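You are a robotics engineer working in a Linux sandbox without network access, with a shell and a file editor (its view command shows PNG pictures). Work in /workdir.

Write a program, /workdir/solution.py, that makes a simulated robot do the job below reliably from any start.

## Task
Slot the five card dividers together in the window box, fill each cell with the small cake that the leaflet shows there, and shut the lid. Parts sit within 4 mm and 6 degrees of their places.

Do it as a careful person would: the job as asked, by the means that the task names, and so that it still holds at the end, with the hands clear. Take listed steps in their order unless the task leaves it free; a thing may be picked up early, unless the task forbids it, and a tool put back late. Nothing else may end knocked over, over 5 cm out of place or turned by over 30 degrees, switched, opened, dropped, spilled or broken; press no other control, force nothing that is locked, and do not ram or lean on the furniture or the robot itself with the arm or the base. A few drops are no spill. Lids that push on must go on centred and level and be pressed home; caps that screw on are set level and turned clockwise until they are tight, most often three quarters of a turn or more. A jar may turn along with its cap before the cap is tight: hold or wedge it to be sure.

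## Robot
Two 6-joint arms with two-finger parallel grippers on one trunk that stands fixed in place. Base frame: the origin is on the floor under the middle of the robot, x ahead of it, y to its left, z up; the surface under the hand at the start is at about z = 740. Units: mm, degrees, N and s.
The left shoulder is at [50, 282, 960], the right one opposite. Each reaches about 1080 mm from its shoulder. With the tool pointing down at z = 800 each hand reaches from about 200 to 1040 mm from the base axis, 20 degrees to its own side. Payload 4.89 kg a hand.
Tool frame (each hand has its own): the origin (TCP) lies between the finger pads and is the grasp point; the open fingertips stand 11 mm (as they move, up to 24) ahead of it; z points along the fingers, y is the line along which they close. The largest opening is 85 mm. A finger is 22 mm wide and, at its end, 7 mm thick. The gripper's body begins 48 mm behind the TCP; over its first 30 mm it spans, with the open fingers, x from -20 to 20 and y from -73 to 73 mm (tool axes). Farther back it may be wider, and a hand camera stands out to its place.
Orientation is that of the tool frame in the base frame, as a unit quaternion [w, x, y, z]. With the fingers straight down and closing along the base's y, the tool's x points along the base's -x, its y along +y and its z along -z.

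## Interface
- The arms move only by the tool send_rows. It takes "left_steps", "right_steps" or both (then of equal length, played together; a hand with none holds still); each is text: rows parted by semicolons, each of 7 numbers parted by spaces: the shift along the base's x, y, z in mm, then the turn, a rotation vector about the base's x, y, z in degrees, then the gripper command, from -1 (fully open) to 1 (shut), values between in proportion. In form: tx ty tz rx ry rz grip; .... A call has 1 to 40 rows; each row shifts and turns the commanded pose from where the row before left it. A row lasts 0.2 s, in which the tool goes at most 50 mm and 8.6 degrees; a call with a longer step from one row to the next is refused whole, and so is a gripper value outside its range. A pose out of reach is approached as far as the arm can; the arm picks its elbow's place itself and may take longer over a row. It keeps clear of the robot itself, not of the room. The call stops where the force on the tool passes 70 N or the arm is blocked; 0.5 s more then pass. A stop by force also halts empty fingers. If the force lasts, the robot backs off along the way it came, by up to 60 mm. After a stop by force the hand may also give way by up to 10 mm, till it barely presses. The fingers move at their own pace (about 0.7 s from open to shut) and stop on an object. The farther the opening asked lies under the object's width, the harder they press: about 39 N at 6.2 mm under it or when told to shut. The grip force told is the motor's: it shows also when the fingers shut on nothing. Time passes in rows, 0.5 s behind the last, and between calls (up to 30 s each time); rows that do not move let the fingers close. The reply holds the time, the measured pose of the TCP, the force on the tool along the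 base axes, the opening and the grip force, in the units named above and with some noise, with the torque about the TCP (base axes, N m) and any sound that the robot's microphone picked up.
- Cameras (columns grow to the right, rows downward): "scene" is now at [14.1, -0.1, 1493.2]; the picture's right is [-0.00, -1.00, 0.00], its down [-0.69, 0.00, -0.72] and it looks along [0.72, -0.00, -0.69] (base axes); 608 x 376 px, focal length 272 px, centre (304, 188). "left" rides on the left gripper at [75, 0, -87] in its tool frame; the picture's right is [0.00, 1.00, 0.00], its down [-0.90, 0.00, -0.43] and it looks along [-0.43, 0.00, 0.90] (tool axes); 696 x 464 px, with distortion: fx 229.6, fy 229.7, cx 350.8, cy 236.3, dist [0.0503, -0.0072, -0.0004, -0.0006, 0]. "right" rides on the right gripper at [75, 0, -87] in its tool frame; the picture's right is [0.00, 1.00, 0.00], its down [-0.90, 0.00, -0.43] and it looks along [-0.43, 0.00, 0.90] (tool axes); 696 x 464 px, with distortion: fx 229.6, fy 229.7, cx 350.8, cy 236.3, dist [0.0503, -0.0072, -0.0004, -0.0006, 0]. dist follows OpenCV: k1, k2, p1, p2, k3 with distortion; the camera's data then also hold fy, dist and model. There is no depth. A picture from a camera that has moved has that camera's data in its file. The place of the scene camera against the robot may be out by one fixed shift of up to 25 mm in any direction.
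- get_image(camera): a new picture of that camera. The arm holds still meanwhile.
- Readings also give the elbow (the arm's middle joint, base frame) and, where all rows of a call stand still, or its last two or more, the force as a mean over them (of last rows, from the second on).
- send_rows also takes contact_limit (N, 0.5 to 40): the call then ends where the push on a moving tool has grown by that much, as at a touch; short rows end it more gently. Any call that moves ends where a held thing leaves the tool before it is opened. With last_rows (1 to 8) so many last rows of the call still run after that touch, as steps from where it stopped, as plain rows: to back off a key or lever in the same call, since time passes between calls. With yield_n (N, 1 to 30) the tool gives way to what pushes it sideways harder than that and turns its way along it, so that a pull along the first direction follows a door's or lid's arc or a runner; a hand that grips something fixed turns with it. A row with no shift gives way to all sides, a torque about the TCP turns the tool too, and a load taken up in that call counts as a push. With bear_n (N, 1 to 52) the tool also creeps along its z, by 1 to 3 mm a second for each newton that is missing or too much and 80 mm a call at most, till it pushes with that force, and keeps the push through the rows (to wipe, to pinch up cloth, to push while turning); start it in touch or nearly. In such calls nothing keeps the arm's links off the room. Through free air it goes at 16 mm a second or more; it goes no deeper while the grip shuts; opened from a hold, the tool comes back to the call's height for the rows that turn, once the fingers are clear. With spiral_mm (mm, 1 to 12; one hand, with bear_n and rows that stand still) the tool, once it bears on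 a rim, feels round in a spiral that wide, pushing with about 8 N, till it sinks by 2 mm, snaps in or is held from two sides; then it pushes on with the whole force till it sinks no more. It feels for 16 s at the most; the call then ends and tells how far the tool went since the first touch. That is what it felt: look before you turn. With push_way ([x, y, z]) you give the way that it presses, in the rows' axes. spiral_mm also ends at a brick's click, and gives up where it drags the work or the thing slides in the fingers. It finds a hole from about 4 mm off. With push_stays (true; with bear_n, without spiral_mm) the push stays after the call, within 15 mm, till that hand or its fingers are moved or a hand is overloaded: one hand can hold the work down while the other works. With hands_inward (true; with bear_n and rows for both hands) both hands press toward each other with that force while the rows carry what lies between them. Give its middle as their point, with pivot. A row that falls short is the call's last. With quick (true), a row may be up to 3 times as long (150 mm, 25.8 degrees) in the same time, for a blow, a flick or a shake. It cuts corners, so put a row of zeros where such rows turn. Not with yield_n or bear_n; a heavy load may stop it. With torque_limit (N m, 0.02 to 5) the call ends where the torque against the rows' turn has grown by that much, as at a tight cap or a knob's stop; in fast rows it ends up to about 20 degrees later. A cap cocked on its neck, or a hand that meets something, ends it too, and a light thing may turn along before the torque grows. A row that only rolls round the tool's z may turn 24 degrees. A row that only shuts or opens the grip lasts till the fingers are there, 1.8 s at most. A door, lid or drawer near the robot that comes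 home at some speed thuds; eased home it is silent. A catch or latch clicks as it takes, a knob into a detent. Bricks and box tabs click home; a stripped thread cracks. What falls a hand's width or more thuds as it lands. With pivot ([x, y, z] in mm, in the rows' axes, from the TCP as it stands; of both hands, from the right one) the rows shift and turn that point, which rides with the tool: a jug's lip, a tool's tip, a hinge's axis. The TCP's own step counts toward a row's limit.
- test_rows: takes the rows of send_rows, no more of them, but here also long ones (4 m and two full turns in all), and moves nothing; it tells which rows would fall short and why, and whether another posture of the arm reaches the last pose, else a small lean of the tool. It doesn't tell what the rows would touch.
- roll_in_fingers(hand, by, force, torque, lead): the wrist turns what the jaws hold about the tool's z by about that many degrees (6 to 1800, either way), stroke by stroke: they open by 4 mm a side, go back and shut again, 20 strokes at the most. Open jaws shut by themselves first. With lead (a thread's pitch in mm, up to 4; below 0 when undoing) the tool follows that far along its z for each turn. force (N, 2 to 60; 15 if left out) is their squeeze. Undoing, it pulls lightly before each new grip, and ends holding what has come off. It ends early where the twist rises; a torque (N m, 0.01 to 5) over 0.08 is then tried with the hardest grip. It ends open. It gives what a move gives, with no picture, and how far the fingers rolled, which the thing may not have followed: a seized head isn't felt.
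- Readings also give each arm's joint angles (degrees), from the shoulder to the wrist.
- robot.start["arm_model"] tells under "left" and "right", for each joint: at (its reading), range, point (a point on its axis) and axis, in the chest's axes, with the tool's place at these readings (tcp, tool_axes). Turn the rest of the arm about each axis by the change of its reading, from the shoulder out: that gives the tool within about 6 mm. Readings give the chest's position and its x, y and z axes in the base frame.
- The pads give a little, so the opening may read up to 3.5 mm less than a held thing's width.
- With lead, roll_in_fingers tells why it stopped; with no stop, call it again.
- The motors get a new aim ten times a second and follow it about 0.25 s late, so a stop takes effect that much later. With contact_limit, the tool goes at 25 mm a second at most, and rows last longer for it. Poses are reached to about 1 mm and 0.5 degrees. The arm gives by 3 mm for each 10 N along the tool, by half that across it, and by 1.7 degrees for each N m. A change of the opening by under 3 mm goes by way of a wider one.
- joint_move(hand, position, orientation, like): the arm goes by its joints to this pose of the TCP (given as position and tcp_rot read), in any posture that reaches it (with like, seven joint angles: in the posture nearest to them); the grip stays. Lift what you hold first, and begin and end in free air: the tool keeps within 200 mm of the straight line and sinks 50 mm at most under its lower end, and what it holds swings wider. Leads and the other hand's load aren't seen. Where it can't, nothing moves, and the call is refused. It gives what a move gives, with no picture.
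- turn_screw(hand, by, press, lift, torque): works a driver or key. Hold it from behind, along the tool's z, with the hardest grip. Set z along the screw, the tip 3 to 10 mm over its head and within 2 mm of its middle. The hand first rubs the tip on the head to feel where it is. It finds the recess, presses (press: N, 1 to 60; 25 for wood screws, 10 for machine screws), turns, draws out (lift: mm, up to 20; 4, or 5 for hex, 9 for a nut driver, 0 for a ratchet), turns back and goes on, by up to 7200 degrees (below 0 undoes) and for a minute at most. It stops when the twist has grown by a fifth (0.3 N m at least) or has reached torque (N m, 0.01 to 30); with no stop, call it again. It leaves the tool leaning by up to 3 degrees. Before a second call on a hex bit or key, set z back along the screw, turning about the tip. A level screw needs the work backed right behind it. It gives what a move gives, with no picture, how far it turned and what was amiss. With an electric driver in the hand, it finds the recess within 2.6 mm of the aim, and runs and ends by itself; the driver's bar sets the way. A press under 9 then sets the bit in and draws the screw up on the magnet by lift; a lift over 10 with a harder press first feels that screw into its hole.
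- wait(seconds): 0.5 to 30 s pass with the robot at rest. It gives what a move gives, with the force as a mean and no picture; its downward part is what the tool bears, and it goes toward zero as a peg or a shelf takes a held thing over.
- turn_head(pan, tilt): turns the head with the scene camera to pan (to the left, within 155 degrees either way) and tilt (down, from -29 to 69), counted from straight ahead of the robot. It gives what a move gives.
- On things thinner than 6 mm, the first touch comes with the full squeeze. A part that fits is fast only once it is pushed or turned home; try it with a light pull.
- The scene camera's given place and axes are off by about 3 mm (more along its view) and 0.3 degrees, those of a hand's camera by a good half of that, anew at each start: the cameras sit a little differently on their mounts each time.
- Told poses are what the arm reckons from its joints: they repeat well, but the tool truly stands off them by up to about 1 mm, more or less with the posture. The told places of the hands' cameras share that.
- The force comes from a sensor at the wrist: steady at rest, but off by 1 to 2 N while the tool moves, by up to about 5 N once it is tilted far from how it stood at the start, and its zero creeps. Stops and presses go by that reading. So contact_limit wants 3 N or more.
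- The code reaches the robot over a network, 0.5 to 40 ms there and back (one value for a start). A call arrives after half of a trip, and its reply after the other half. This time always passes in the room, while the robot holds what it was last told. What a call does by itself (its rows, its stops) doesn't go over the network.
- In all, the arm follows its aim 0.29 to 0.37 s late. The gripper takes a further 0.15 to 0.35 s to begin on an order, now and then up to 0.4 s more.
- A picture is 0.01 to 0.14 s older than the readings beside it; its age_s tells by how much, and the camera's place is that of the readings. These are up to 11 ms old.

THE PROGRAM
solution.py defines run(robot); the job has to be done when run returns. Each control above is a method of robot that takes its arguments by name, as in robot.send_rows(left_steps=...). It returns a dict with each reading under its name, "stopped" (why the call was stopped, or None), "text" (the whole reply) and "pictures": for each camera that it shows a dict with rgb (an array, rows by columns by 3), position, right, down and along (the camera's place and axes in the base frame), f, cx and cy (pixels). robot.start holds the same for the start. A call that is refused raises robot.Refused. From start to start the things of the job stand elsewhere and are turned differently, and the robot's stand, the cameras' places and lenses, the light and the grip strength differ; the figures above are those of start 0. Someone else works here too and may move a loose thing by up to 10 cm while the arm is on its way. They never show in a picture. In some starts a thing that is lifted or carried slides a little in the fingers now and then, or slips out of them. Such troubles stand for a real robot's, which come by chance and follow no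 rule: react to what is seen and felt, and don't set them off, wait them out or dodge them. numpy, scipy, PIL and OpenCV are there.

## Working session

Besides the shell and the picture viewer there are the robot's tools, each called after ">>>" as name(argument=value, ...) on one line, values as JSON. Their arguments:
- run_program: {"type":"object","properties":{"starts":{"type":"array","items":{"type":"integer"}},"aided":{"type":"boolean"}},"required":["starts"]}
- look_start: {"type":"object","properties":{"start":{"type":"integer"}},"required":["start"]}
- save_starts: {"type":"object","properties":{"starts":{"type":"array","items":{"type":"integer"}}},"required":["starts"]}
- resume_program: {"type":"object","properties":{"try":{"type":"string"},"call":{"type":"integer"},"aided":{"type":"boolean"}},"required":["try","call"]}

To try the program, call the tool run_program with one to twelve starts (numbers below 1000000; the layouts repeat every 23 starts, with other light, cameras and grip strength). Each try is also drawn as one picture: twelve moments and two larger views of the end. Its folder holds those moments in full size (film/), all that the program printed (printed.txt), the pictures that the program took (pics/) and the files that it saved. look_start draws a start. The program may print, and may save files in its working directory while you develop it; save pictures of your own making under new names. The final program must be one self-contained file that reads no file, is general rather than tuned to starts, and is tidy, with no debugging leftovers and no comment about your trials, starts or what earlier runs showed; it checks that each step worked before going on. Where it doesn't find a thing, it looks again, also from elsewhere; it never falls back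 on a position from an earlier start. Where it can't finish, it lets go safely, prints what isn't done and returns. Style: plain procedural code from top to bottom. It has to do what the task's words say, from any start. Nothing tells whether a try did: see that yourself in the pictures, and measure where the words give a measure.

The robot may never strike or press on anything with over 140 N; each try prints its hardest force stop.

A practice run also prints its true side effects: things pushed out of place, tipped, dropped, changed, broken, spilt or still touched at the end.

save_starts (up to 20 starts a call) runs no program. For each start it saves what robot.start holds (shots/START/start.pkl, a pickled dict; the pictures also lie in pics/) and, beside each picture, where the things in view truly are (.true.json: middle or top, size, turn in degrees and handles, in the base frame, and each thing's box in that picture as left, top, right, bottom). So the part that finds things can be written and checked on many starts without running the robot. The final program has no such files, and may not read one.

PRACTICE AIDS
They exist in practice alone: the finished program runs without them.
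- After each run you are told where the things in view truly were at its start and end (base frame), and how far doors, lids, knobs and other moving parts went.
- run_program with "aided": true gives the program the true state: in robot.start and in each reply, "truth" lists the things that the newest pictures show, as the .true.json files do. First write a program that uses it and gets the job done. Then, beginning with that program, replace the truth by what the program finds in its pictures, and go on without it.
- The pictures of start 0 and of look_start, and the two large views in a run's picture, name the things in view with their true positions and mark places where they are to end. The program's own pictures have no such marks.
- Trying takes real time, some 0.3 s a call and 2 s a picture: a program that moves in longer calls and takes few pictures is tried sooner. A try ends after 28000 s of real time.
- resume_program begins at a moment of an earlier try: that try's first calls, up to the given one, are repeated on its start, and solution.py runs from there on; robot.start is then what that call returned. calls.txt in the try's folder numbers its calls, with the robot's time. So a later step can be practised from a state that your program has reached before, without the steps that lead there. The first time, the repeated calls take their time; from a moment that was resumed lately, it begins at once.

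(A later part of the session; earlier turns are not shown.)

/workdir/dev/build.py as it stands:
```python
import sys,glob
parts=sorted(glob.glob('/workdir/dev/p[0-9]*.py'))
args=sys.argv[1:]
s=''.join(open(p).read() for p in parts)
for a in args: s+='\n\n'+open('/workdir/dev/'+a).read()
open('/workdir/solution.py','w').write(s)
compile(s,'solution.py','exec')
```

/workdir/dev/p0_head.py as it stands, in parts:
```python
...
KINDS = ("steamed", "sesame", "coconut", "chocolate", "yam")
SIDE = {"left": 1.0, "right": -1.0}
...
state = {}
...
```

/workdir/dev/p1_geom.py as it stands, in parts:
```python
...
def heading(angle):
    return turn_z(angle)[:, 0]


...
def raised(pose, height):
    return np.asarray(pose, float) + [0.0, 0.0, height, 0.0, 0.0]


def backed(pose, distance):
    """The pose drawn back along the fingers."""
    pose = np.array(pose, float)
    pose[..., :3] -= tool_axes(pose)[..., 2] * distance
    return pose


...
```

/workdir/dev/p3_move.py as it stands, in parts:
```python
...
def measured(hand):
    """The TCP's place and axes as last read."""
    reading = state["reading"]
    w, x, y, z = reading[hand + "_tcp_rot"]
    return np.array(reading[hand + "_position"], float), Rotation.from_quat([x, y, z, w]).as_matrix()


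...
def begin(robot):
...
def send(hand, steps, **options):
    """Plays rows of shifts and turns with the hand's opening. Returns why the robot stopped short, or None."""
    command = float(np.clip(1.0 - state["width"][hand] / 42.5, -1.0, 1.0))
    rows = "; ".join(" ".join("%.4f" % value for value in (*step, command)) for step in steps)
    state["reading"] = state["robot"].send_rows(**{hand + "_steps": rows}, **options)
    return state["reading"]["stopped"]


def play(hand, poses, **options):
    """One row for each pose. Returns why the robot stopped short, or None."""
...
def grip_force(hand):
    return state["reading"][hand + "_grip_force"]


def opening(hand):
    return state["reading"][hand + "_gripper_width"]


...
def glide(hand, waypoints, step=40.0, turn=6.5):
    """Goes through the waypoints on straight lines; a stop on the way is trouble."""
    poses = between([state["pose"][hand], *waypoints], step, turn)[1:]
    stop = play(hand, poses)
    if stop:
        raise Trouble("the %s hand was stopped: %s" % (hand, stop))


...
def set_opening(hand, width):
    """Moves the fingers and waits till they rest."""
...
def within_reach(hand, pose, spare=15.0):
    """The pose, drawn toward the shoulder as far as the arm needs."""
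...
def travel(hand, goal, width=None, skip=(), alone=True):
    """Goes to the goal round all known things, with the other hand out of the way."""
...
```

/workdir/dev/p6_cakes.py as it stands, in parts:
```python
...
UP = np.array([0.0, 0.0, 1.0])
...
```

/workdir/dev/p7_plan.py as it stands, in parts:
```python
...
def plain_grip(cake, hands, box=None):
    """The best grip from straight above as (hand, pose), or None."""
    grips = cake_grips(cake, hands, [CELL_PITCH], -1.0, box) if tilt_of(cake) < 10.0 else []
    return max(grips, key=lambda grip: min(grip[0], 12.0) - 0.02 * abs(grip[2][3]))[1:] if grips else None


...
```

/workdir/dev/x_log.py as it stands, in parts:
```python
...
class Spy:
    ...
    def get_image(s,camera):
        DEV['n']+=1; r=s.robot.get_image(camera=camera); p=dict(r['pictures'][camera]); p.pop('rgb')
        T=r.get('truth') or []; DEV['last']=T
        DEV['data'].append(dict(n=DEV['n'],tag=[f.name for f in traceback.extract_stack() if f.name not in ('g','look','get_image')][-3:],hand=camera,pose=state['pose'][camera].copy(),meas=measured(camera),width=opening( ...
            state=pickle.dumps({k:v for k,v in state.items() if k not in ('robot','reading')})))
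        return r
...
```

```bash
cd /workdir && cat runs/020_start9/log.txt | cut -c1-100
```

```text
== 0 steamed left 39.5
1.2 w39.6 g1.2 | 2.1 w39.6 g0.8 | 2.9 w39.6 g0.9 | 3.8 w39.6 g1.5
1.3 w39.9 g0.9 | 2.1 w39.9 g1.3 | 3.0 w39.9 g1.1 | 3.8 w39.9 g0.7
2.4 w41.1 g0.1 S | 3.9 w39.6 g0.4 | 4.7 w39.6 g0.9 | 5.6 w39.6 g1.0
1.3 w39.6 g0.6 | 2.2 w39.9 g0.6 | 3.0 w39.9 g0.6 | 3.9 w39.9 g0.6
1.2 w39.9 g0.7 | 2.1 w39.9 g0.3 | 2.9 w39.9 g1.1 | 3.8 w39.9 g0.4
2.7 w39.9 g0.1 S | 3.6 w39.6 g1.1 | 4.4 w39.6 g0.3 | 5.3 w39.6 g0.7
1.5 w39.9 g0.3 | 2.3 w39.9 g0.2 | 3.2 w39.9 g1.1 | 4.0 w39.9 g0.9
1.3 w39.9 g0.6 | 2.2 w39.9 g0.7 | 3.0 w39.9 g0.1 | 3.8 w39.9 g0.3
== 1 steamed left 38.0
1.3 w38.7 g1.5 | 2.1 w38.7 g1.5 | 3.0 w38.7 g1.4 | 3.8 w38.7 g1.4
2.8 w39.3 g3.2 S | 3.6 w38.7 g1.2 | 4.5 w38.7 g1.3 | 5.3 w38.7 g1.1
2.3 w38.7 g1.5 S | 3.1 w38.7 g1.7 | 4.0 w38.7 g1.7 | 4.8 w38.7 g1.5
2.2 w38.4 g2.4 S | 3.1 w38.4 g1.8 | 3.9 w38.4 g1.6 | 4.7 w38.4 g1.1
2.4 w38.4 g1.9 S | 3.2 w38.4 g1.9 | 4.1 w38.4 g1.6 | 4.9 w38.4 g2.0
1.3 w38.7 g1.9 | 2.2 w38.7 g1.1 | 3.0 w38.7 g1.8 | 3.8 w38.7 g1.7
1.3 w38.4 g1.9 | 2.2 w38.4 g1.9 | 3.0 w38.4 g1.8 | 3.8 w38.4 g1.8
1.6 w38.7 g1.4 | 2.4 w38.7 g1.3 | 3.3 w38.7 g1.7 | 4.1 w38.7 g1.7
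== 2 sesame right 36.5
1.2 w37.2 g3.0 | 2.1 w37.2 g2.8 | 2.9 w37.2 g2.9 | 3.8 w37.2 g2.4
2.5 w37.5 g2.8 S | 3.4 w37.5 g2.3 | 4.2 w37.5 g1.7 | 5.1 w37.5 g2.3
1.6 w37.2 g2.8 | 2.4 w37.2 g3.1 | 3.3 w37.2 g2.6 | 4.1 w37.2 g3.0
3.0 w37.2 g1.6 S | 3.9 w37.2 g1.3 | 4.7 w37.2 g1.4 | 5.6 w37.2 g1.0
2.1 w37.2 g1.7 S | 3.0 w36.9 g0.9 | 3.8 w36.9 g0.9 | 4.7 w36.9 g1.0
2.3 w44.1 g0.0 S | 3.8 w37.2 g0.9 | 4.6 w37.2 g0.9 | 5.4 w37.2 g0.7
1.3 w36.9 g1.2 | 2.2 w36.9 g1.3 | 3.0 w36.9 g1.3 | 3.8 w36.9 g0.4
1.3 w36.9 g0.9 | 2.2 w36.9 g0.8 | 3.0 w36.9 g1.9 | 3.9 w36.9 g1.2
== 3 sesame left 34.0
1.3 w35.7 g3.5 | 3.2 w34.8 g1.4 S | 4.1 w34.5 g1.6 | 4.9 w34.5 g1.2
2.3 w28.5 g5.2 S | 3.1 w34.8 g1.1 | 4.0 w34.8 g1.0 | 4.8 w34.8 g1.1
1.3 w33.9 g0.6 | 2.2 w33.9 g1.5 | 3.0 w33.9 g1.4 | 3.9 w33.9 g0.9
1.6 w34.5 g1.4 | 2.4 w34.5 g0.6 | 3.3 w34.5 g1.0 | 4.1 w34.5 g0.5
2.1 w36.3 g1.0 | 2.8 w35.1 g4.5 S | 3.7 w34.5 g0.5 | 4.5 w34.5 g1.3
1.3 w34.5 g0.9 | 2.2 w34.8 g1.2 | 3.0 w34.8 g1.1 | 3.9 w34.5 g0.6
2.1 w34.5 g1.1 S | 3.0 w34.5 g1.1 | 3.8 w34.5 g1.0 | 4.7 w34.5 g0.3
1.4 w34.5 g0.9 | 2.3 w34.5 g0.7 | 3.1 w34.5 g0.8 | 3.9 w34.5 g0.9
== 4 coconut left 40.5
1.2 w40.8 g1.1 | 2.0 w40.8 g0.8 | 2.9 w40.8 g0.8 | 3.7 w40.8 g0.8
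1.3 w40.8 g0.6 | 2.1 w40.8 g1.1 | 3.0 w40.8 g0.4 | 3.8 w40.8 g0.9
2.3 w41.1 g0.9 S | 3.1 w40.8 g0.6 | 4.0 w40.8 g0.4 | 4.8 w40.8 g0.7
1.6 w38.1 g2.7 | 2.4 w38.1 g1.6 | 3.3 w38.1 g1.8 | 4.1 w38.1 g1.8
2.6 w40.8 g0.1 S | 3.5 w40.8 g0.6 | 4.3 w40.8 g0.4 | 5.1 w40.8 g0.0
1.3 w41.1 g0.9 | 2.2 w41.1 g1.0 | 3.0 w41.1 g0.7 | 3.9 w41.1 g0.2
1.3 w41.1 g1.0 | 2.1 w41.1 g0.8 | 3.0 w41.1 g0.5 | 3.8 w41.1 g0.6
1.3 w40.5 g0.7 | 2.2 w40.5 g1.3 | 3.0 w40.5 g0.7 | 3.9 w40.5 g0.4
== 5 coconut left 39.5
1.5 w39.6 g1.2 | 2.3 w39.6 g1.0 | 3.2 w39.6 g1.1 | 4.0 w39.6 g0.8
1.3 w39.9 g0.5 | 2.1 w39.9 g1.0 | 3.0 w39.9 g1.3 | 3.8 w39.9 g1.2
2.5 w40.5 g2.7 S | 3.4 w39.9 g1.0 | 4.2 w39.9 g0.8 | 5.1 w39.9 g0.6
2.2 w41.1 g1.6 S | 3.0 w39.9 g0.8 | 3.8 w39.9 g0.9 | 4.7 w39.9 g0.2
2.4 w39.6 g1.3 S | 3.3 w39.6 g0.7 | 4.1 w39.6 g1.1 | 5.0 w39.6 g0.8
1.3 w39.9 g1.2 | 2.2 w39.9 g1.0 | 3.0 w39.9 g1.1 | 3.8 w39.9 g0.8
1.3 w39.9 g0.6 | 2.1 w39.9 g0.7 | 3.0 w39.9 g0.6 | 3.8 w39.9 g0.4
2.5 w53.7 g0.1 S | 3.3 w39.9 g0.9 | 4.1 w39.9 g0.8 | 5.0 w39.9 g0.9
== 6 chocolate left 38.0
1.4 w38.4 g1.7 | 2.3 w38.4 g1.8 | 3.1 w38.4 g1.4 | 4.0 w38.4 g0.9
2.4 w41.1 g0.0 S | 3.3 w38.4 g1.2 | 4.1 w38.4 g1.1 | 5.0 w38.4 g1.7
2.1 w40.5 g8.2 S | 3.0 w38.4 g1.1 | 3.8 w38.7 g1.7 | 4.6 w38.7 g1.4
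2.2 w38.4 g1.8 S | 3.0 w38.4 g1.6 | 3.9 w38.4 g1.4 | 4.7 w38.4 g1.6
2.3 w38.4 g1.1 S | 3.2 w38.1 g2.0 | 4.0 w38.4 g1.6 | 4.9 w38.1 g1.7
1.2 w38.4 g0.8 | 2.1 w38.4 g1.3 | 2.9 w38.4 g0.9 | 3.8 w38.4 g1.2
2.0 w38.4 g1.5 S | 2.9 w38.4 g1.3 | 3.7 w38.4 g1.6 | 4.6 w38.4 g1.3
1.5 w38.7 g1.5 | 2.4 w38.7 g1.2 | 3.2 w38.7 g1.2 | 4.0 w38.7 g0.8
== 7 chocolate left 36.5
1.4 w37.2 g2.4 | 2.3 w37.2 g1.8 | 3.1 w37.2 g2.2 | 4.0 w37.2 g2.3
1.3 w36.9 g3.0 | 2.1 w36.9 g2.4 | 3.0 w36.9 g2.6 | 3.8 w36.9 g2.6
1.3 w37.5 g1.7 | 2.1 w37.5 g1.9 | 3.0 w37.5 g1.8 | 3.8 w37.5 g2.6
1.5 w37.2 g2.0 | 2.3 w37.2 g2.9 | 3.2 w37.2 g2.5 | 4.0 w37.2 g2.2
2.2 w37.2 g2.6 S | 3.0 w37.2 g2.3 | 3.9 w37.2 g2.2 | 4.7 w37.2 g2.1
2.2 w37.2 g2.1 S | 3.0 w37.2 g2.2 | 3.9 w37.2 g2.3 | 4.7 w37.2 g1.9
1.3 w36.3 g2.7 | 2.1 w36.3 g3.1 | 3.0 w36.3 g2.9 | 3.8 w36.3 g2.5
2.2 w39.6 g0.1 S | 3.1 w37.2 g1.9 | 3.9 w37.2 g2.0 | 4.8 w37.2 g2.0
== 8 yam right 34.0
1.5 w35.1 g4.4 | 2.3 w35.1 g5.4 | 3.2 w35.1 g4.1 | 4.0 w35.1 g4.6
1.5 w35.7 g4.1 | 2.3 w35.7 g3.8 | 3.2 w35.7 g3.9 | 4.0 w35.7 g3.9
1.3 w35.7 g4.3 | 2.2 w35.7 g4.2 | 3.0 w35.7 g3.9 | 3.8 w35.7 g3.7
1.6 w35.7 g3.6 | 2.4 w35.7 g3.8 | 3.3 w35.7 g3.8 | 4.1 w35.7 g3.1
1.5 w35.7 g3.5 | 2.4 w35.7 g4.0 | 3.2 w35.7 g3.3 | 4.1 w35.7 g3.8
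1.6 w35.7 g3.8 | 2.4 w35.7 g3.6 | 3.3 w35.7 g3.7 | 4.1 w35.7 g3.6
1.3 w35.7 g3.5 | 2.1 w35.7 g3.7 | 3.0 w35.7 g3.6 | 3.8 w35.7 g3.6
1.5 w35.7 g4.2 | 2.4 w35.7 g3.9 | 3.2 w35.7 g3.9 | 4.1 w35.7 g3.9
== 9 yam left 40.5
1.2 w41.1 g1.0 | 2.1 w41.1 g1.2 | 2.9 w41.1 g1.3 | 3.7 w41.1 g1.2
1.6 w40.8 g1.2 | 2.4 w40.8 g0.7 | 3.3 w40.8 g0.9 | 4.1 w40.8 g1.3
1.3 w41.1 g1.0 | 2.2 w41.1 g0.9 | 3.0 w41.1 g1.7 | 3.8 w41.1 g1.6
1.3 w41.1 g0.7 | 2.1 w41.1 g1.0 | 3.0 w41.1 g0.9 | 3.8 w41.1 g1.0
1.3 w40.8 g1.5 | 2.2 w40.8 g1.0 | 3.0 w40.8 g1.1 | 3.9 w40.8 g1.7
1.4 w40.8 g1.2 | 2.2 w40.8 g0.5 | 3.1 w40.8 g1.1 | 3.9 w40.8 g0.9
1.3 w41.1 g1.0 | 2.1 w41.1 g1.4 | 3.0 w41.1 g0.7 | 3.8 w41.1 g1.2
1.5 w40.5 g1.1 | 2.3 w40.8 g1.1 | 3.2 w40.5 g1.5 | 4.0 w40.8 g1.1
```

```bash
cd /workdir
cat > dev/x_grip.py <<'EOF'
import sys, time
ASKED=(40.0,39.0,38.0)
def run(robot):
    sys.stdout=open('log.txt','w',buffering=1)
    rng=np.random.default_rng(1)
    begin(robot)
    T=robot.start['truth']
    b=[t for t in T if t['name']=='window box'][0]
    state['box']=np.array([*b['centre'][:2],b['yaw']])
    seen={}
    for t in T:
        for k in KINDS:
            if t['name'].startswith(k): seen[(k,*t['centre'])]=dict(kind=k,middle=np.array(t['centre'],float),axis=UP,where='table',tilt=t['tilt'])
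    state['cakes']=list(seen.values())
    def true(hand,kind):
        p,ax=measured(hand)
        T=[t for t in robot.get_image(camera=hand)['truth'] if t['name'].startswith(kind)]
        t=min(T,key=lambda t:np.linalg.norm(t['centre']-p))
        return '%s t%d y%d'%(np.round((t['centre']-p)@ax,1),t['tilt'],t['yaw'])
    for i,cake in enumerate(state['cakes']):
        g=plain_grip(cake,SIDE)
        if g is None or cake['tilt']>5: print('skip',cake['kind']); continue
        hand,grip=g
        asked=ASKED[(i+int(b['centre'][0]))%len(ASKED)]
        travel(hand,backed(grip,70),58.0)
        glide(hand,[grip],12.0)
        out=[]
        for rep in range(14):
            t0=state['reading']['time_s']
            state['width'][hand]=(58.0,50.0)[rep%2]
            send(hand,np.zeros((1,6)))
            glide(hand,[grip+np.append(rng.uniform(-1.2,1.2)*heading(grip[3]+90),(0,0))])
            time.sleep(rng.uniform(0,0.1))
            state['width'][hand]=asked; o=''
            for k in range(2):
                o+='S' if send(hand,np.zeros((1,6))) else '.'
            out.append(o+'%.1f/%.1f'%(opening(hand),grip_force(hand)))
        print('==',i,cake['kind'],hand,asked,' '.join(out))
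        try:
            f0=np.array(robot.wait(seconds=1)[hand+'_mean force'])
            a=true(hand,cake['kind'])
            glide(hand,[raised(grip,30)],14.0)
            f1=np.array(robot.wait(seconds=1)[hand+'_mean force'])
            up=within_reach(hand,raised(grip,230))
            glide(hand,[up],45.0); glide(hand,[up+[-100,0,0,0,0],up,up+[-100,0,0,0,0],up],48.0)
            b_=true(hand,cake['kind'])
            side=within_reach(hand,up+[0,0,0,0,-50]); glide(hand,[side,side]); 
            c=true(hand,cake['kind'])
            glide(hand,[up,up]); d=true(hand,cake['kind'])
            print('   weight',np.round(f1-f0,2),a,'|',b_,'|',c,'|',d, opening(hand),grip_force(hand))
            glide(hand,[raised(grip,30)],40.0); glide(hand,[grip],8.0)
        except Trouble as e: print('   trouble',e)
        set_opening(hand,58.0)
        glide(hand,[raised(state['pose'][hand],70)],14.0)
EOF
python3 dev/build.py x_grip.py
```

```text
(no output)
```

>>> run_program(starts=[32,78], aided=true)

```text
start 32: the program ran to its end; ended at 891 s after 735 calls; force stops 0; side effects: kue bolu0 broken; kue talam1 broken; picture: runs/021_start32/film.png
truly, at the start (base frame, mm): window box middle [866.0, -20.0, 775.0], turned -90.0 degrees; long divider middle [788.0, -210.0, 766.0], turned 0.0 degrees; short divider middle [713.0, -248.0, 766.0], turned 0.0 degrees; short divider middle [713.0, -286.0, 766.0], turned 0.0 degrees; short divider middle [713.0, -324.0, 766.0], turned 0.0 degrees; short divider middle [713.0, -362.0, 766.0], turned 0.0 degrees; steamed cake middle [681.0, 308.0, 771.0], turned 154.0 degrees; steamed cake middle [637.0, 7.0, 771.0], turned -41.0 degrees; sesame ball middle [882.0, -434.0, 759.0], turned -140.0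 degrees; sesame ball middle [729.0, 87.0, 771.0], turned 53.0 degrees; coconut cake middle [940.0, 317.0, 771.0], turned -136.0 degrees; coconut cake middle [665.0, -131.0, 771.0], turned -25.0 degrees; chocolate cake middle [673.0, 204.0, 771.0], turned -104.0 degrees; chocolate cake middle [758.0, 183.0, 771.0], turned 166.0 degrees; yam cake middle [917.0, -270.0, 771.0], turned 8.0 degrees; yam cake middle [742.0, -77.0, 771.0], turned 164.0 degrees
truly, at the end (base frame, mm): window box middle [866.0, -20.0, 775.0], turned -90.0 degrees; long divider middle [788.0, -210.0, 766.0], turned 0.0 degrees; short divider middle [713.0, -248.0, 766.0], turned 0.0 degrees; short divider middle [713.0, -286.0, 766.0], turned 0.0 degrees; short divider middle [713.0, -324.0, 766.0], turned 0.0 degrees; short divider middle [713.0, -362.0, 766.0], turned 0.0 degrees; steamed cake middle [682.0, 308.0, 771.0], turned 148.0 degrees; steamed cake middle [638.0, 7.0, 771.0], turned -36.0 degrees; sesame ball middle [883.0, -435.0, 759.0], turned -146.0 degrees; sesame ball middle [730.0, 87.0, 771.0], turned 56.0 degrees; coconut cake middle [940.0, 317.0, 771.0], turned -136.0 degrees; coconut cake middle [665.0, -131.0, 771.0], turned -30.0 degrees; chocolate cake middle [674.0, 205.0, 771.0], turned -101.0 degrees; chocolate cake middle [759.0, 183.0, 771.0], turned 169.0 degrees; yam cake middle [917.0, -271.0, 771.0], turned 11.0 degrees; yam cake middle [743.0, -77.0, 771.0], turned 169.0 degrees

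start 78: the program ran to its end; ended at 867 s after 721 calls; force stops 0; side effects: kue talam1 broken; picture: runs/021_start78/film.png
truly, at the start (base frame, mm): window box middle [866.0, -20.0, 775.0], turned -90.0 degrees; long divider middle [788.0, -210.0, 766.0], turned 0.0 degrees; short divider middle [713.0, -248.0, 766.0], turned 0.0 degrees; short divider middle [713.0, -286.0, 766.0], turned 0.0 degrees; short divider middle [713.0, -324.0, 766.0], turned 0.0 degrees; short divider middle [713.0, -362.0, 766.0], turned 0.0 degrees; steamed cake middle [681.0, 308.0, 771.0], turned 154.0 degrees; steamed cake middle [637.0, 7.0, 771.0], turned -41.0 degrees; sesame ball middle [882.0, -434.0, 759.0], turned -140.0 degrees; sesame ball middle [729.0, 87.0, 771.0], turned 53.0 degrees; coconut cake middle [940.0, 317.0, 771.0], turned -136.0 degrees; coconut cake middle [665.0, -131.0, 771.0], turned -25.0 degrees; chocolate cake middle [673.0, 204.0, 771.0], turned -104.0 degrees; chocolate cake middle [758.0, 183.0, 771.0], turned 166.0 degrees; yam cake middle [917.0, -270.0, 771.0], turned 8.0 degrees; yam cake middle [742.0, -77.0, 771.0], turned 164.0 degrees
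truly, at the end (base frame, mm): window box middle [866.0, -20.0, 775.0], turned -90.0 degrees; long divider middle [788.0, -210.0, 766.0], turned 0.0 degrees; short divider middle [713.0, -248.0, 766.0], turned 0.0 degrees; short divider middle [713.0, -286.0, 766.0], turned 0.0 degrees; short divider middle [713.0, -324.0, 766.0], turned 0.0 degrees; short divider middle [713.0, -362.0, 766.0], turned 0.0 degrees; steamed cake middle [682.0, 308.0, 771.0], turned 147.0 degrees; steamed cake middle [638.0, 7.0, 771.0], turned -38.0 degrees; sesame ball middle [882.0, -433.0, 759.0], turned -146.0 degrees; sesame ball middle [731.0, 87.0, 771.0], turned 56.0 degrees; coconut cake middle [940.0, 317.0, 771.0], turned -137.0 degrees; coconut cake middle [634.0, -188.0, 773.0], turned 3.0 degrees; chocolate cake middle [656.0, 205.0, 771.0], turned -97.0 degrees; chocolate cake middle [759.0, 183.0, 771.0], turned 169.0 degrees; yam cake middle [918.0, -269.0, 771.0], turned 11.0 degrees; yam cake middle [743.0, -77.0, 771.0], turned 169.0 degrees
```

```bash
cd /workdir && cat runs/021_start32/log.txt runs/021_start78/log.txt | cut -c1-220
```

```text
== 0 steamed left 38.0 .S39.3/5.2 ..38.7/1.6 S.38.5/1.8 SS32.0/13.8 ..38.0/0.5 ..38.5/0.1 ..38.5/1.1 S.38.7/1.2 ..38.0/1.2 ..38.5/0.8 ..38.5/0.7 ..38.7/1.1 ..38.0/1.1 ..38.5/0.8
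   weight [ 0.37 -0.42 -0.64] [-0.2  0.4 22.7] t0 y148 | [ 0.5 -0.5 22.4] t0 y148 | [-0.5 -0.1 23.1] t50 y136 | [-0.3 -0.5 22.8] t0 y148 38.5 0.9
== 1 steamed left 40.0 ..40.3/0.4 ..37.7/1.7 S.40.8/0.4 ..40.0/0.9 ..40.0/0.6 ..40.3/0.8 ..40.3/0.6 ..40.8/0.6 ..38.7/1.5 ..40.8/0.7 ..40.0/0.7 ..40.3/0.8 S.40.3/1.3 ..40.3/0.8
   weight [-0.05  0.79 -0.97] [-0.7 -0.1 23.9] t0 y-36 | [-0.5 -0.2 23.8] t0 y-36 | [-1.   0.2 24.6] t50 y-48 | [-0.9 -0.2 23.7] t0 y-36 40.3 1.3
== 2 sesame right 39.0 ..39.5/1.4 ..37.2/3.4 ..39.3/1.4 ..39.5/1.6 ..39.3/0.9 ..39.5/1.5 ..36.9/3.2 ..38.5/1.6 ..39.5/1.5 S.37.7/2.0 ..38.5/1.5 S.39.5/1.0 S.39.3/0.1 ..39.5/0.6
   weight [ 0.09  0.27 -0.39] [-0.5 -0.7 23.6] t0 y-146 | [-1.2 -0.6 23.3] t1 y-146 | [-1.2 -0.4 23. ] t50 y-134 | [-0.5 -0.8 23.6] t0 y-146 39.5 1.5
== 3 sesame left 38.0 S.38.5/1.5 ..38.7/1.2 S.38.0/1.2 ..38.5/1.0 ..38.5/1.3 ..36.9/1.2 ..38.0/1.0 ..38.5/1.1 ..38.5/1.3 ..36.9/1.9 ..36.9/1.4 ..38.0/1.0 ..38.5/1.6 ..38.5/0.8
   weight [ 0.3  -0.08 -0.72] [-0.5  0.1 23.3] t0 y56 | [-0.8 -0.3 23.3] t0 y56 | [-0.7  0.5 23.3] t50 y66 | [-1.4  0.2 23.4] t0 y56 38.5 1.7
== 4 coconut left 40.0 S.40.3/1.1 ..40.8/0.9 ..40.0/1.0 ..40.0/1.0 ..40.3/1.0 ..40.3/1.2 ..40.3/0.8 ..40.8/0.6 ..40.8/1.1 ..40.0/0.8 ..40.0/0.6 ..40.3/0.5 ..40.3/0.7 ..40.8/0.2
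   weight [ 0.05  0.1  -0.29] [ 0.2  0.  22.6] t0 y-136 | [ 0.3 -0.2 23.4] t0 y-136 | [ 0.3  0.1 23.3] t50 y-124 | [ 0.1  0.  22.7] t0 y-136 40.8 0.3
== 5 coconut left 39.0 ..38.5/1.6 ..39.5/1.2 ..38.0/2.0 ..39.3/1.3 ..39.5/0.7 .S40.0/0.5 ..39.3/0.7 ..39.3/0.4 ..39.3/0.7 S.39.5/0.5 ..39.5/0.7 ..39.5/0.6 ..38.7/0.6 ..39.3/1.0
   weight [ 0.6   0.11 -0.22] [ 0.3  0.2 22.9] t0 y-29 | [ 0.4  0.  22.9] t0 y-29 | [ 0.  -0.3 23.3] t50 y-41 | [ 0.4  0.6 22.6] t0 y-30 39.3 1.7
== 6 chocolate left 38.0 ..38.7/1.0 ..36.9/2.8 ..38.5/1.2 ..38.5/1.4 S.38.5/0.1 ..38.7/0.8 ..38.0/1.1 ..38.5/0.8 ..38.5/0.9 ..38.7/1.0 ..38.0/0.8 ..38.5/0.7 ..38.5/0.6 ..38.7/0.5
   weight [-0.53 -0.58 -0.37] [-1.1  0.5 23.4] t0 y-101 | [-0.5 -0.3 23. ] t0 y-101 | [-0.9  0.3 23.4] t50 y-97 | [-1.4  0.6 23.2] t0 y-101 38.7 0.5
== 7 chocolate left 40.0 ..40.0/1.4 ..40.3/0.9 ..40.8/0.8 ..38.7/1.2 ..38.5/1.5 ..40.8/0.6 ..40.0/1.4 ..40.3/1.3 ..40.8/1.4 ..38.5/1.6 ..38.7/1.1 ..40.8/0.9 ..40.0/1.4 ..40.3/1.3
   weight [-0.45 -0.56 -0.54] [-1.   0.3 23.8] t0 y169 | [-1.5  0.4 23.7] t1 y169 | [-1.2  0.2 24.2] t50 y163 | [-0.9 -0.  23.4] t1 y168 40.3 1.5
== 8 yam right 39.0 ..39.3/1.2 ..39.3/1.9 ..39.5/1.2 ..37.7/2.3 ..39.3/1.4 ..39.3/1.0 ..39.5/1.3 S.39.5/1.1 ..40.0/1.7 ..39.3/1.0 ..39.5/0.8 ..39.5/0.4 ..40.0/0.7 ..39.3/1.6
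   weight [ 0.24  0.24 -0.56] [-0.7 -0.9 23. ] t0 y11 | [-0.6 -1.6 22.7] t0 y11 | [-1.1 -1.2 22.2] t50 y17 | [-0.3 -0.6 22.9] t0 y11 39.3 1.3
== 9 yam left 38.0 .S38.5/0.0 ..38.5/0.6 ..38.7/0.9 ..38.0/1.7 ..38.5/1.0 ..38.7/1.0 ..38.5/0.1 ..38.5/0.0 ..38.5/0.0 ..38.5/0.0 ..38.5/0.1 ..38.5/0.0 ..38.5/0.0 ..38.5/0.0
   weight [-0.63 -0.39 -0.08] [-1.   0.2 23.7] t0 y169 | [ 22.2  -1.5 252.2] t0 y169 | [-276.8 -100.6   87.1] t0 y169 | [ 22.6  -2.4 252.1] t0 y169 38.5 0.1
== 0 steamed left 38.0 ..37.6/2.3 ..37.2/3.2 ..38.4/2.0 ..38.8/1.7 ..37.6/2.4 ..37.6/2.1 ..38.0/1.7 ..38.4/1.7 ..36.9/2.3 ..38.4/1.8 ..38.4/1.1 ..38.0/1.7 ..38.0/1.8 ..38.4/1.4
   weight [ 0.26  0.2  -1.25] [-0.8  0.7 23.4] t0 y147 | [-1.   0.4 23.8] t0 y147 | [-1.3  0.7 23.6] t50 y134 | [-1.   0.7 23.8] t0 y147 38.4 1.4
== 1 steamed left 40.0 ..39.1/1.2 ..40.1/1.5 ..40.5/0.6 ..40.5/0.7 ..38.8/1.2 ..40.1/0.9 ..40.1/0.9 ..40.5/0.3 ..40.5/0.5 ..38.8/1.9 ..40.1/1.0 ..40.1/0.4 ..40.5/0.8 S.40.9/1.2
   weight [-0.43 -0.09 -0.46] [-0.9  0.5 22.3] t0 y-38 | [-1.5  0.1 22. ] t1 y-38 | [-1.1  0.3 22.4] t49 y-51 | [-1.3  0.2 22.8] t0 y-38 40.9 1.2
== 2 sesame right 39.0 S.38.8/0.4 ..39.1/0.9 ..39.5/1.2 ..37.6/1.4 ..37.6/1.7 ..37.6/1.2 ..40.1/1.2 ..39.1/0.7 ..39.1/1.6 ..37.6/2.1 ..37.2/1.3 ..39.5/0.9 ..39.5/1.3 ..39.1/0.5
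   weight [-0.3  -0.26 -1.6 ] [-0.3  0.4 24. ] t0 y-146 | [ 0.5  0.6 23.7] t1 y-146 | [ 0.2  0.1 23.3] t50 y-133 | [ 0.2  0.8 24.1] t1 y-146 39.1 0.8
== 3 sesame left 38.0 ..38.4/1.7 ..36.9/2.5 ..38.4/2.0 ..38.4/1.6 ..37.2/2.0 ..36.9/2.8 ..37.6/1.5 ..38.0/2.1 ..38.0/1.7 ..38.4/0.8 ..37.2/2.2 ..38.4/2.0 ..38.0/0.9 ..38.4/1.5
   weight [ 0.32  0.16 -1.38] [-2.3 -0.  23.2] t0 y56 | [-1.2 -0.1 25.5] t3 y57 | [-1.  -0.1 26.1] t52 y68 | [-1.6  0.4 25.8] t3 y56 38.0 1.1
== 4 coconut left 40.0 ..40.5/0.3 ..38.8/1.7 S.40.5/0.6 ..40.9/0.7 ..40.9/0.4 ..40.1/1.1 ..40.1/0.4 ..40.1/0.3 ..40.5/0.8 ..40.5/0.9 ..40.9/0.5 ..40.9/0.9 ..40.1/1.0 ..40.1/0.6
   weight [ 0.11  0.01 -0.95] [ 0.1  0.  23.3] t0 y-137 | [-0.1  0.2 22.8] t0 y-137 | [ 0.1  0.2 23.4] t50 y-124 | [ 0.8 -0.3 23.6] t0 y-137 40.1 0.9
== 5 coconut left 39.0 ..39.5/1.4 ..38.0/2.1 ..39.1/1.4 ..39.5/1.2 ..38.4/1.7 ..38.0/2.0 ..39.1/1.6 ..39.5/1.5 ..38.8/1.8 ..38.8/1.6 ..38.8/1.3 ..38.8/1.6 ..39.1/1.2 ..39.1/1.4
   trouble the left hand was stopped: stopped in row 9 (left hand): the held thing left the tool; the commanded pose is now the measured one
== 6 chocolate left 38.0 ..38.4/1.0 ..37.2/1.7 ..38.4/0.8 ..36.5/2.9 ..37.2/2.0 ..36.9/2.6 ..38.0/1.4 ..38.4/1.5 ..37.6/2.2 ..37.2/2.8 S.38.8/1.1 ..36.9/1.2 ..38.0/1.1 ..38.0/1.0
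   trouble the left hand was stopped: stopped in row 1 (left hand): the held thing left the tool; the commanded pose is now the measured one
== 7 chocolate left 40.0 ..40.1/0.8 ..40.5/1.4 ..38.4/1.8 ..40.9/1.7 ..40.1/1.0 ..40.5/1.4 ..40.5/1.2 ..40.9/0.9 ..40.1/1.1 ..40.5/1.1 S.40.5/0.9 ..40.5/0.6 ..40.9/1.1 ..40.1/0.8
   weight [ 0.05 -0.04 -0.66] [-1.   0.3 23.1] t0 y169 | [-0.4  0.1 23.4] t1 y169 | [-0.5 -0.2 23.3] t49 y163 | [-0.4  0.2 23.7] t0 y169 40.1 1.1
== 8 yam right 39.0 ..39.1/1.1 ..38.0/1.8 ..39.1/1.3 S.40.1/1.4 ..39.1/1.1 ..39.1/0.9 ..39.5/0.6 ..39.5/0.8 ..39.1/1.2 ..39.1/1.4 ..39.5/1.1 ..39.5/1.1 ..38.8/0.6 ..39.1/0.8
   weight [ 0.07  0.64 -0.7 ] [-1.1  0.4 24.2] t0 y11 | [-1.   0.8 23.7] t0 y11 | [-0.7  0.5 24.3] t49 y16 | [-0.9 -0.2 24.1] t0 y11 39.1 0.9
== 9 yam left 38.0 ..38.4/1.4 ..38.0/1.7 ..38.4/1.8 S.38.4/0.9 ..38.8/1.5 ..38.0/1.3 ..38.4/1.0 ..38.8/1.5 ..38.8/0.9 ..38.0/1.2 ..38.4/0.5 ..38.4/1.0 ..38.8/0.6 ..38.0/0.7
   weight [-0.15  0.27 -0.36] [-0.2 -0.4 23.3] t0 y169 | [-0.7  0.  23.2] t0 y169 | [-0.3  0.1 23.1] t50 y163 | [ 0.   0.  23.8] t1 y169 38.0 1.4
```

```bash
cd /workdir
cat > dev/x_grip.py <<'EOF'
import sys, time
def run(robot):
    sys.stdout=open('log.txt','w',buffering=1)
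    rng=np.random.default_rng(1)
    begin(robot)
    T=robot.start['truth']
    b=[t for t in T if t['name']=='window box'][0]
    state['box']=np.array([*b['centre'][:2],b['yaw']])
    seen={}
    for t in T:
        for k in KINDS:
            if t['name'].startswith(k): seen[(k,*t['centre'])]=dict(kind=k,middle=np.array(t['centre'],float),axis=UP,where='table',tilt=t['tilt'])
    state['cakes']=list(seen.values())
    for i,cake in enumerate(state['cakes']):
        g=plain_grip(cake,SIDE)
        if g is None or cake['tilt']>5: print('skip',cake['kind']); continue
        hand,grip=g
        asked=(39.5,40.2)[i%2]
        travel(hand,backed(grip,70),58.0)
        glide(hand,[grip],12.0)
        out=[]; S=0
        for rep in range(50):
            state['width'][hand]=58.0
            here=grip+np.append(rng.uniform(-1.2,1.2)*heading(grip[3]+90),(0,0))
            send(hand,np.zeros((1,6))); play(hand,[here])
            time.sleep(rng.uniform(0,0.1))
            state['width'][hand]=asked
            S+=bool(send(hand,np.zeros((1,6))))|bool(send(hand,np.zeros((1,6))))
            out.append((opening(hand),grip_force(hand)))
        out=np.array(out)
        print('==',i,cake['kind'],hand,asked,'stops',S,'deep',(out[:,0]<asked-0.6).sum(),'min w',out[:,0].min(),'max g',out[:,1].max(),'median g per 10',np.median(out[:,1].reshape(5,10),1))
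        set_opening(hand,58.0)
        glide(hand,[raised(state['pose'][hand],70)],14.0)
EOF
python3 dev/build.py x_grip.py
```

```text
(no output)
```

>>> run_program(starts=[32,9], aided=true)

```text
start 32: the program ran to its end; ended at 2306 s after 2046 calls; force stops 0; side effects: none; picture: runs/022_start32/film.png
truly, at the start (base frame, mm): window box middle [866.0, -20.0, 775.0], turned -90.0 degrees; long divider middle [788.0, -210.0, 766.0], turned 0.0 degrees; short divider middle [713.0, -248.0, 766.0], turned 0.0 degrees; short divider middle [713.0, -286.0, 766.0], turned 0.0 degrees; short divider middle [713.0, -324.0, 766.0], turned 0.0 degrees; short divider middle [713.0, -362.0, 766.0], turned 0.0 degrees; steamed cake middle [681.0, 308.0, 771.0], turned 154.0 degrees; steamed cake middle [637.0, 7.0, 771.0], turned -41.0 degrees; sesame ball middle [882.0, -434.0, 759.0], turned -140.0 degrees; sesame ball middle [729.0, 87.0, 771.0], turned 53.0 degrees; coconut cake middle [940.0, 317.0, 771.0], turned -136.0 degrees; coconut cake middle [665.0, -131.0, 771.0], turned -25.0 degrees; chocolate cake middle [673.0, 204.0, 771.0], turned -104.0 degrees; chocolate cake middle [758.0, 183.0, 771.0], turned 166.0 degrees; yam cake middle [917.0, -270.0, 771.0], turned 8.0 degrees; yam cake middle [742.0, -77.0, 771.0], turned 164.0 degrees
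truly, at the end (base frame, mm): window box middle [866.0, -20.0, 775.0], turned -90.0 degrees; long divider middle [788.0, -210.0, 766.0], turned 0.0 degrees; short divider middle [713.0, -248.0, 766.0], turned 0.0 degrees; short divider middle [713.0, -286.0, 766.0], turned 0.0 degrees; short divider middle [713.0, -324.0, 766.0], turned 0.0 degrees; short divider middle [713.0, -362.0, 766.0], turned 0.0 degrees; steamed cake middle [684.0, 308.0, 771.0], turned 146.0 degrees; steamed cake middle [640.0, 6.0, 771.0], turned -34.0 degrees; sesame ball middle [884.0, -436.0, 759.0], turned -146.0 degrees; sesame ball middle [732.0, 86.0, 771.0], turned 56.0 degrees; coconut cake middle [940.0, 317.0, 771.0], turned -139.0 degrees; coconut cake middle [668.0, -132.0, 771.0], turned -33.0 degrees; chocolate cake middle [679.0, 203.0, 771.0], turned -101.0 degrees; chocolate cake middle [763.0, 185.0, 771.0], turned 169.0 degrees; yam cake middle [921.0, -271.0, 771.0], turned 11.0 degrees; yam cake middle [744.0, -77.0, 771.0], turned 169.0 degrees

start 9: the program ran to its end; ended at 2272 s after 2045 calls; force stops 0; side effects: none; picture: runs/022_start9/film.png
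truly, at the start (base frame, mm): window box middle [866.0, -20.0, 775.0], turned -90.0 degrees; long divider middle [788.0, -210.0, 766.0], turned 0.0 degrees; short divider middle [713.0, -248.0, 766.0], turned 0.0 degrees; short divider middle [713.0, -286.0, 766.0], turned 0.0 degrees; short divider middle [713.0, -324.0, 766.0], turned 0.0 degrees; short divider middle [713.0, -362.0, 766.0], turned 0.0 degrees; steamed cake middle [681.0, 308.0, 771.0], turned 154.0 degrees; steamed cake middle [637.0, 7.0, 771.0], turned -41.0 degrees; sesame ball middle [882.0, -434.0, 759.0], turned -140.0 degrees; sesame ball middle [729.0, 87.0, 771.0], turned 53.0 degrees; coconut cake middle [940.0, 317.0, 771.0], turned -136.0 degrees; coconut cake middle [665.0, -131.0, 771.0], turned -25.0 degrees; chocolate cake middle [673.0, 204.0, 771.0], turned -104.0 degrees; chocolate cake middle [758.0, 183.0, 771.0], turned 166.0 degrees; yam cake middle [917.0, -270.0, 771.0], turned 8.0 degrees; yam cake middle [742.0, -77.0, 771.0], turned 164.0 degrees
truly, at the end (base frame, mm): window box middle [866.0, -20.0, 775.0], turned -90.0 degrees; long divider middle [788.0, -210.0, 766.0], turned 0.0 degrees; short divider middle [713.0, -248.0, 766.0], turned 0.0 degrees; short divider middle [713.0, -286.0, 766.0], turned 0.0 degrees; short divider middle [713.0, -324.0, 766.0], turned 0.0 degrees; short divider middle [713.0, -362.0, 766.0], turned 0.0 degrees; steamed cake middle [683.0, 307.0, 771.0], turned 146.0 degrees; steamed cake middle [640.0, 5.0, 771.0], turned -34.0 degrees; sesame ball middle [885.0, -435.0, 759.0], turned -146.0 degrees; sesame ball middle [732.0, 87.0, 771.0], turned 56.0 degrees; coconut cake middle [941.0, 317.0, 771.0], turned -140.0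 degrees; coconut cake middle [669.0, -132.0, 771.0], turned -33.0 degrees; chocolate cake middle [677.0, 203.0, 771.0], turned -101.0 degrees; chocolate cake middle [762.0, 184.0, 771.0], turned 168.0 degrees; yam cake middle [862.0, -282.0, 771.0], turned 11.0 degrees; yam cake middle [745.0, -77.0, 771.0], turned 169.0 degrees
```

```bash
cd /workdir && cat runs/022_start32/log.txt runs/022_start9/log.txt | cut -c1-220
```

```text
== 0 steamed left 39.5 stops 2 deep 0 min w 39.5 max g 1.6 median g per 10 [0.9  1.   0.85 1.   0.9 ]
== 1 steamed left 40.2 stops 0 deep 8 min w 38.7 max g 2.0 median g per 10 [0.85 1.2  1.05 1.15 1.2 ]
== 2 sesame right 39.5 stops 3 deep 0 min w 39.5 max g 1.5 median g per 10 [1.15 0.8  0.9  1.2  0.75]
== 3 sesame left 40.2 stops 0 deep 1 min w 38.7 max g 1.6 median g per 10 [0.95 0.8  0.95 0.75 1.3 ]
== 4 coconut left 39.5 stops 4 deep 1 min w 38.7 max g 2.0 median g per 10 [0.85 0.4  0.5  0.55 0.6 ]
== 5 coconut left 40.2 stops 1 deep 2 min w 38.7 max g 1.5 median g per 10 [0.85 0.5  0.25 0.1  0.  ]
== 6 chocolate left 39.5 stops 1 deep 11 min w 38.0 max g 1.8 median g per 10 [1.15 1.3  1.35 1.1  0.9 ]
== 7 chocolate left 40.2 stops 0 deep 0 min w 40.3 max g 1.8 median g per 10 [0.95 0.95 1.3  1.1  1.05]
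== 8 yam right 39.5 stops 1 deep 5 min w 38.0 max g 2.2 median g per 10 [1.   0.9  0.9  0.8  1.15]
== 9 yam left 40.2 stops 1 deep 2 min w 38.7 max g 1.7 median g per 10 [0.85 0.05 0.1  0.   0.  ]
== 0 steamed left 39.5 stops 1 deep 0 min w 39.6 max g 1.7 median g per 10 [0.6  0.65 0.95 1.   1.  ]
== 1 steamed left 40.2 stops 2 deep 2 min w 38.7 max g 1.5 median g per 10 [0.75 0.8  1.   0.75 0.85]
== 2 sesame right 39.5 stops 5 deep 0 min w 39.6 max g 1.5 median g per 10 [1.05 0.9  1.   1.1  0.75]
== 3 sesame left 40.2 stops 0 deep 4 min w 38.7 max g 1.6 median g per 10 [1.2  1.05 0.95 0.85 0.95]
== 4 coconut left 39.5 stops 4 deep 0 min w 39.6 max g 1.3 median g per 10 [0.75 0.5  0.7  0.5  0.5 ]
== 5 coconut left 40.2 stops 1 deep 0 min w 39.9 max g 1.6 median g per 10 [0.65 0.7  1.1  0.9  0.6 ]
== 6 chocolate left 39.5 stops 1 deep 5 min w 38.1 max g 1.9 median g per 10 [1.5  0.95 1.15 1.1  0.8 ]
== 7 chocolate left 40.2 stops 2 deep 0 min w 39.9 max g 1.6 median g per 10 [1.15 1.   0.9  1.2  1.  ]
== 8 yam right 39.5 stops 0 deep 0 min w 39.3 max g 0.2 median g per 10 [0.1 0.  0.  0.1 0. ]
== 9 yam left 40.2 stops 1 deep 1 min w 38.7 max g 1.7 median g per 10 [0.6  0.1  0.1  0.05 0.  ]
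```

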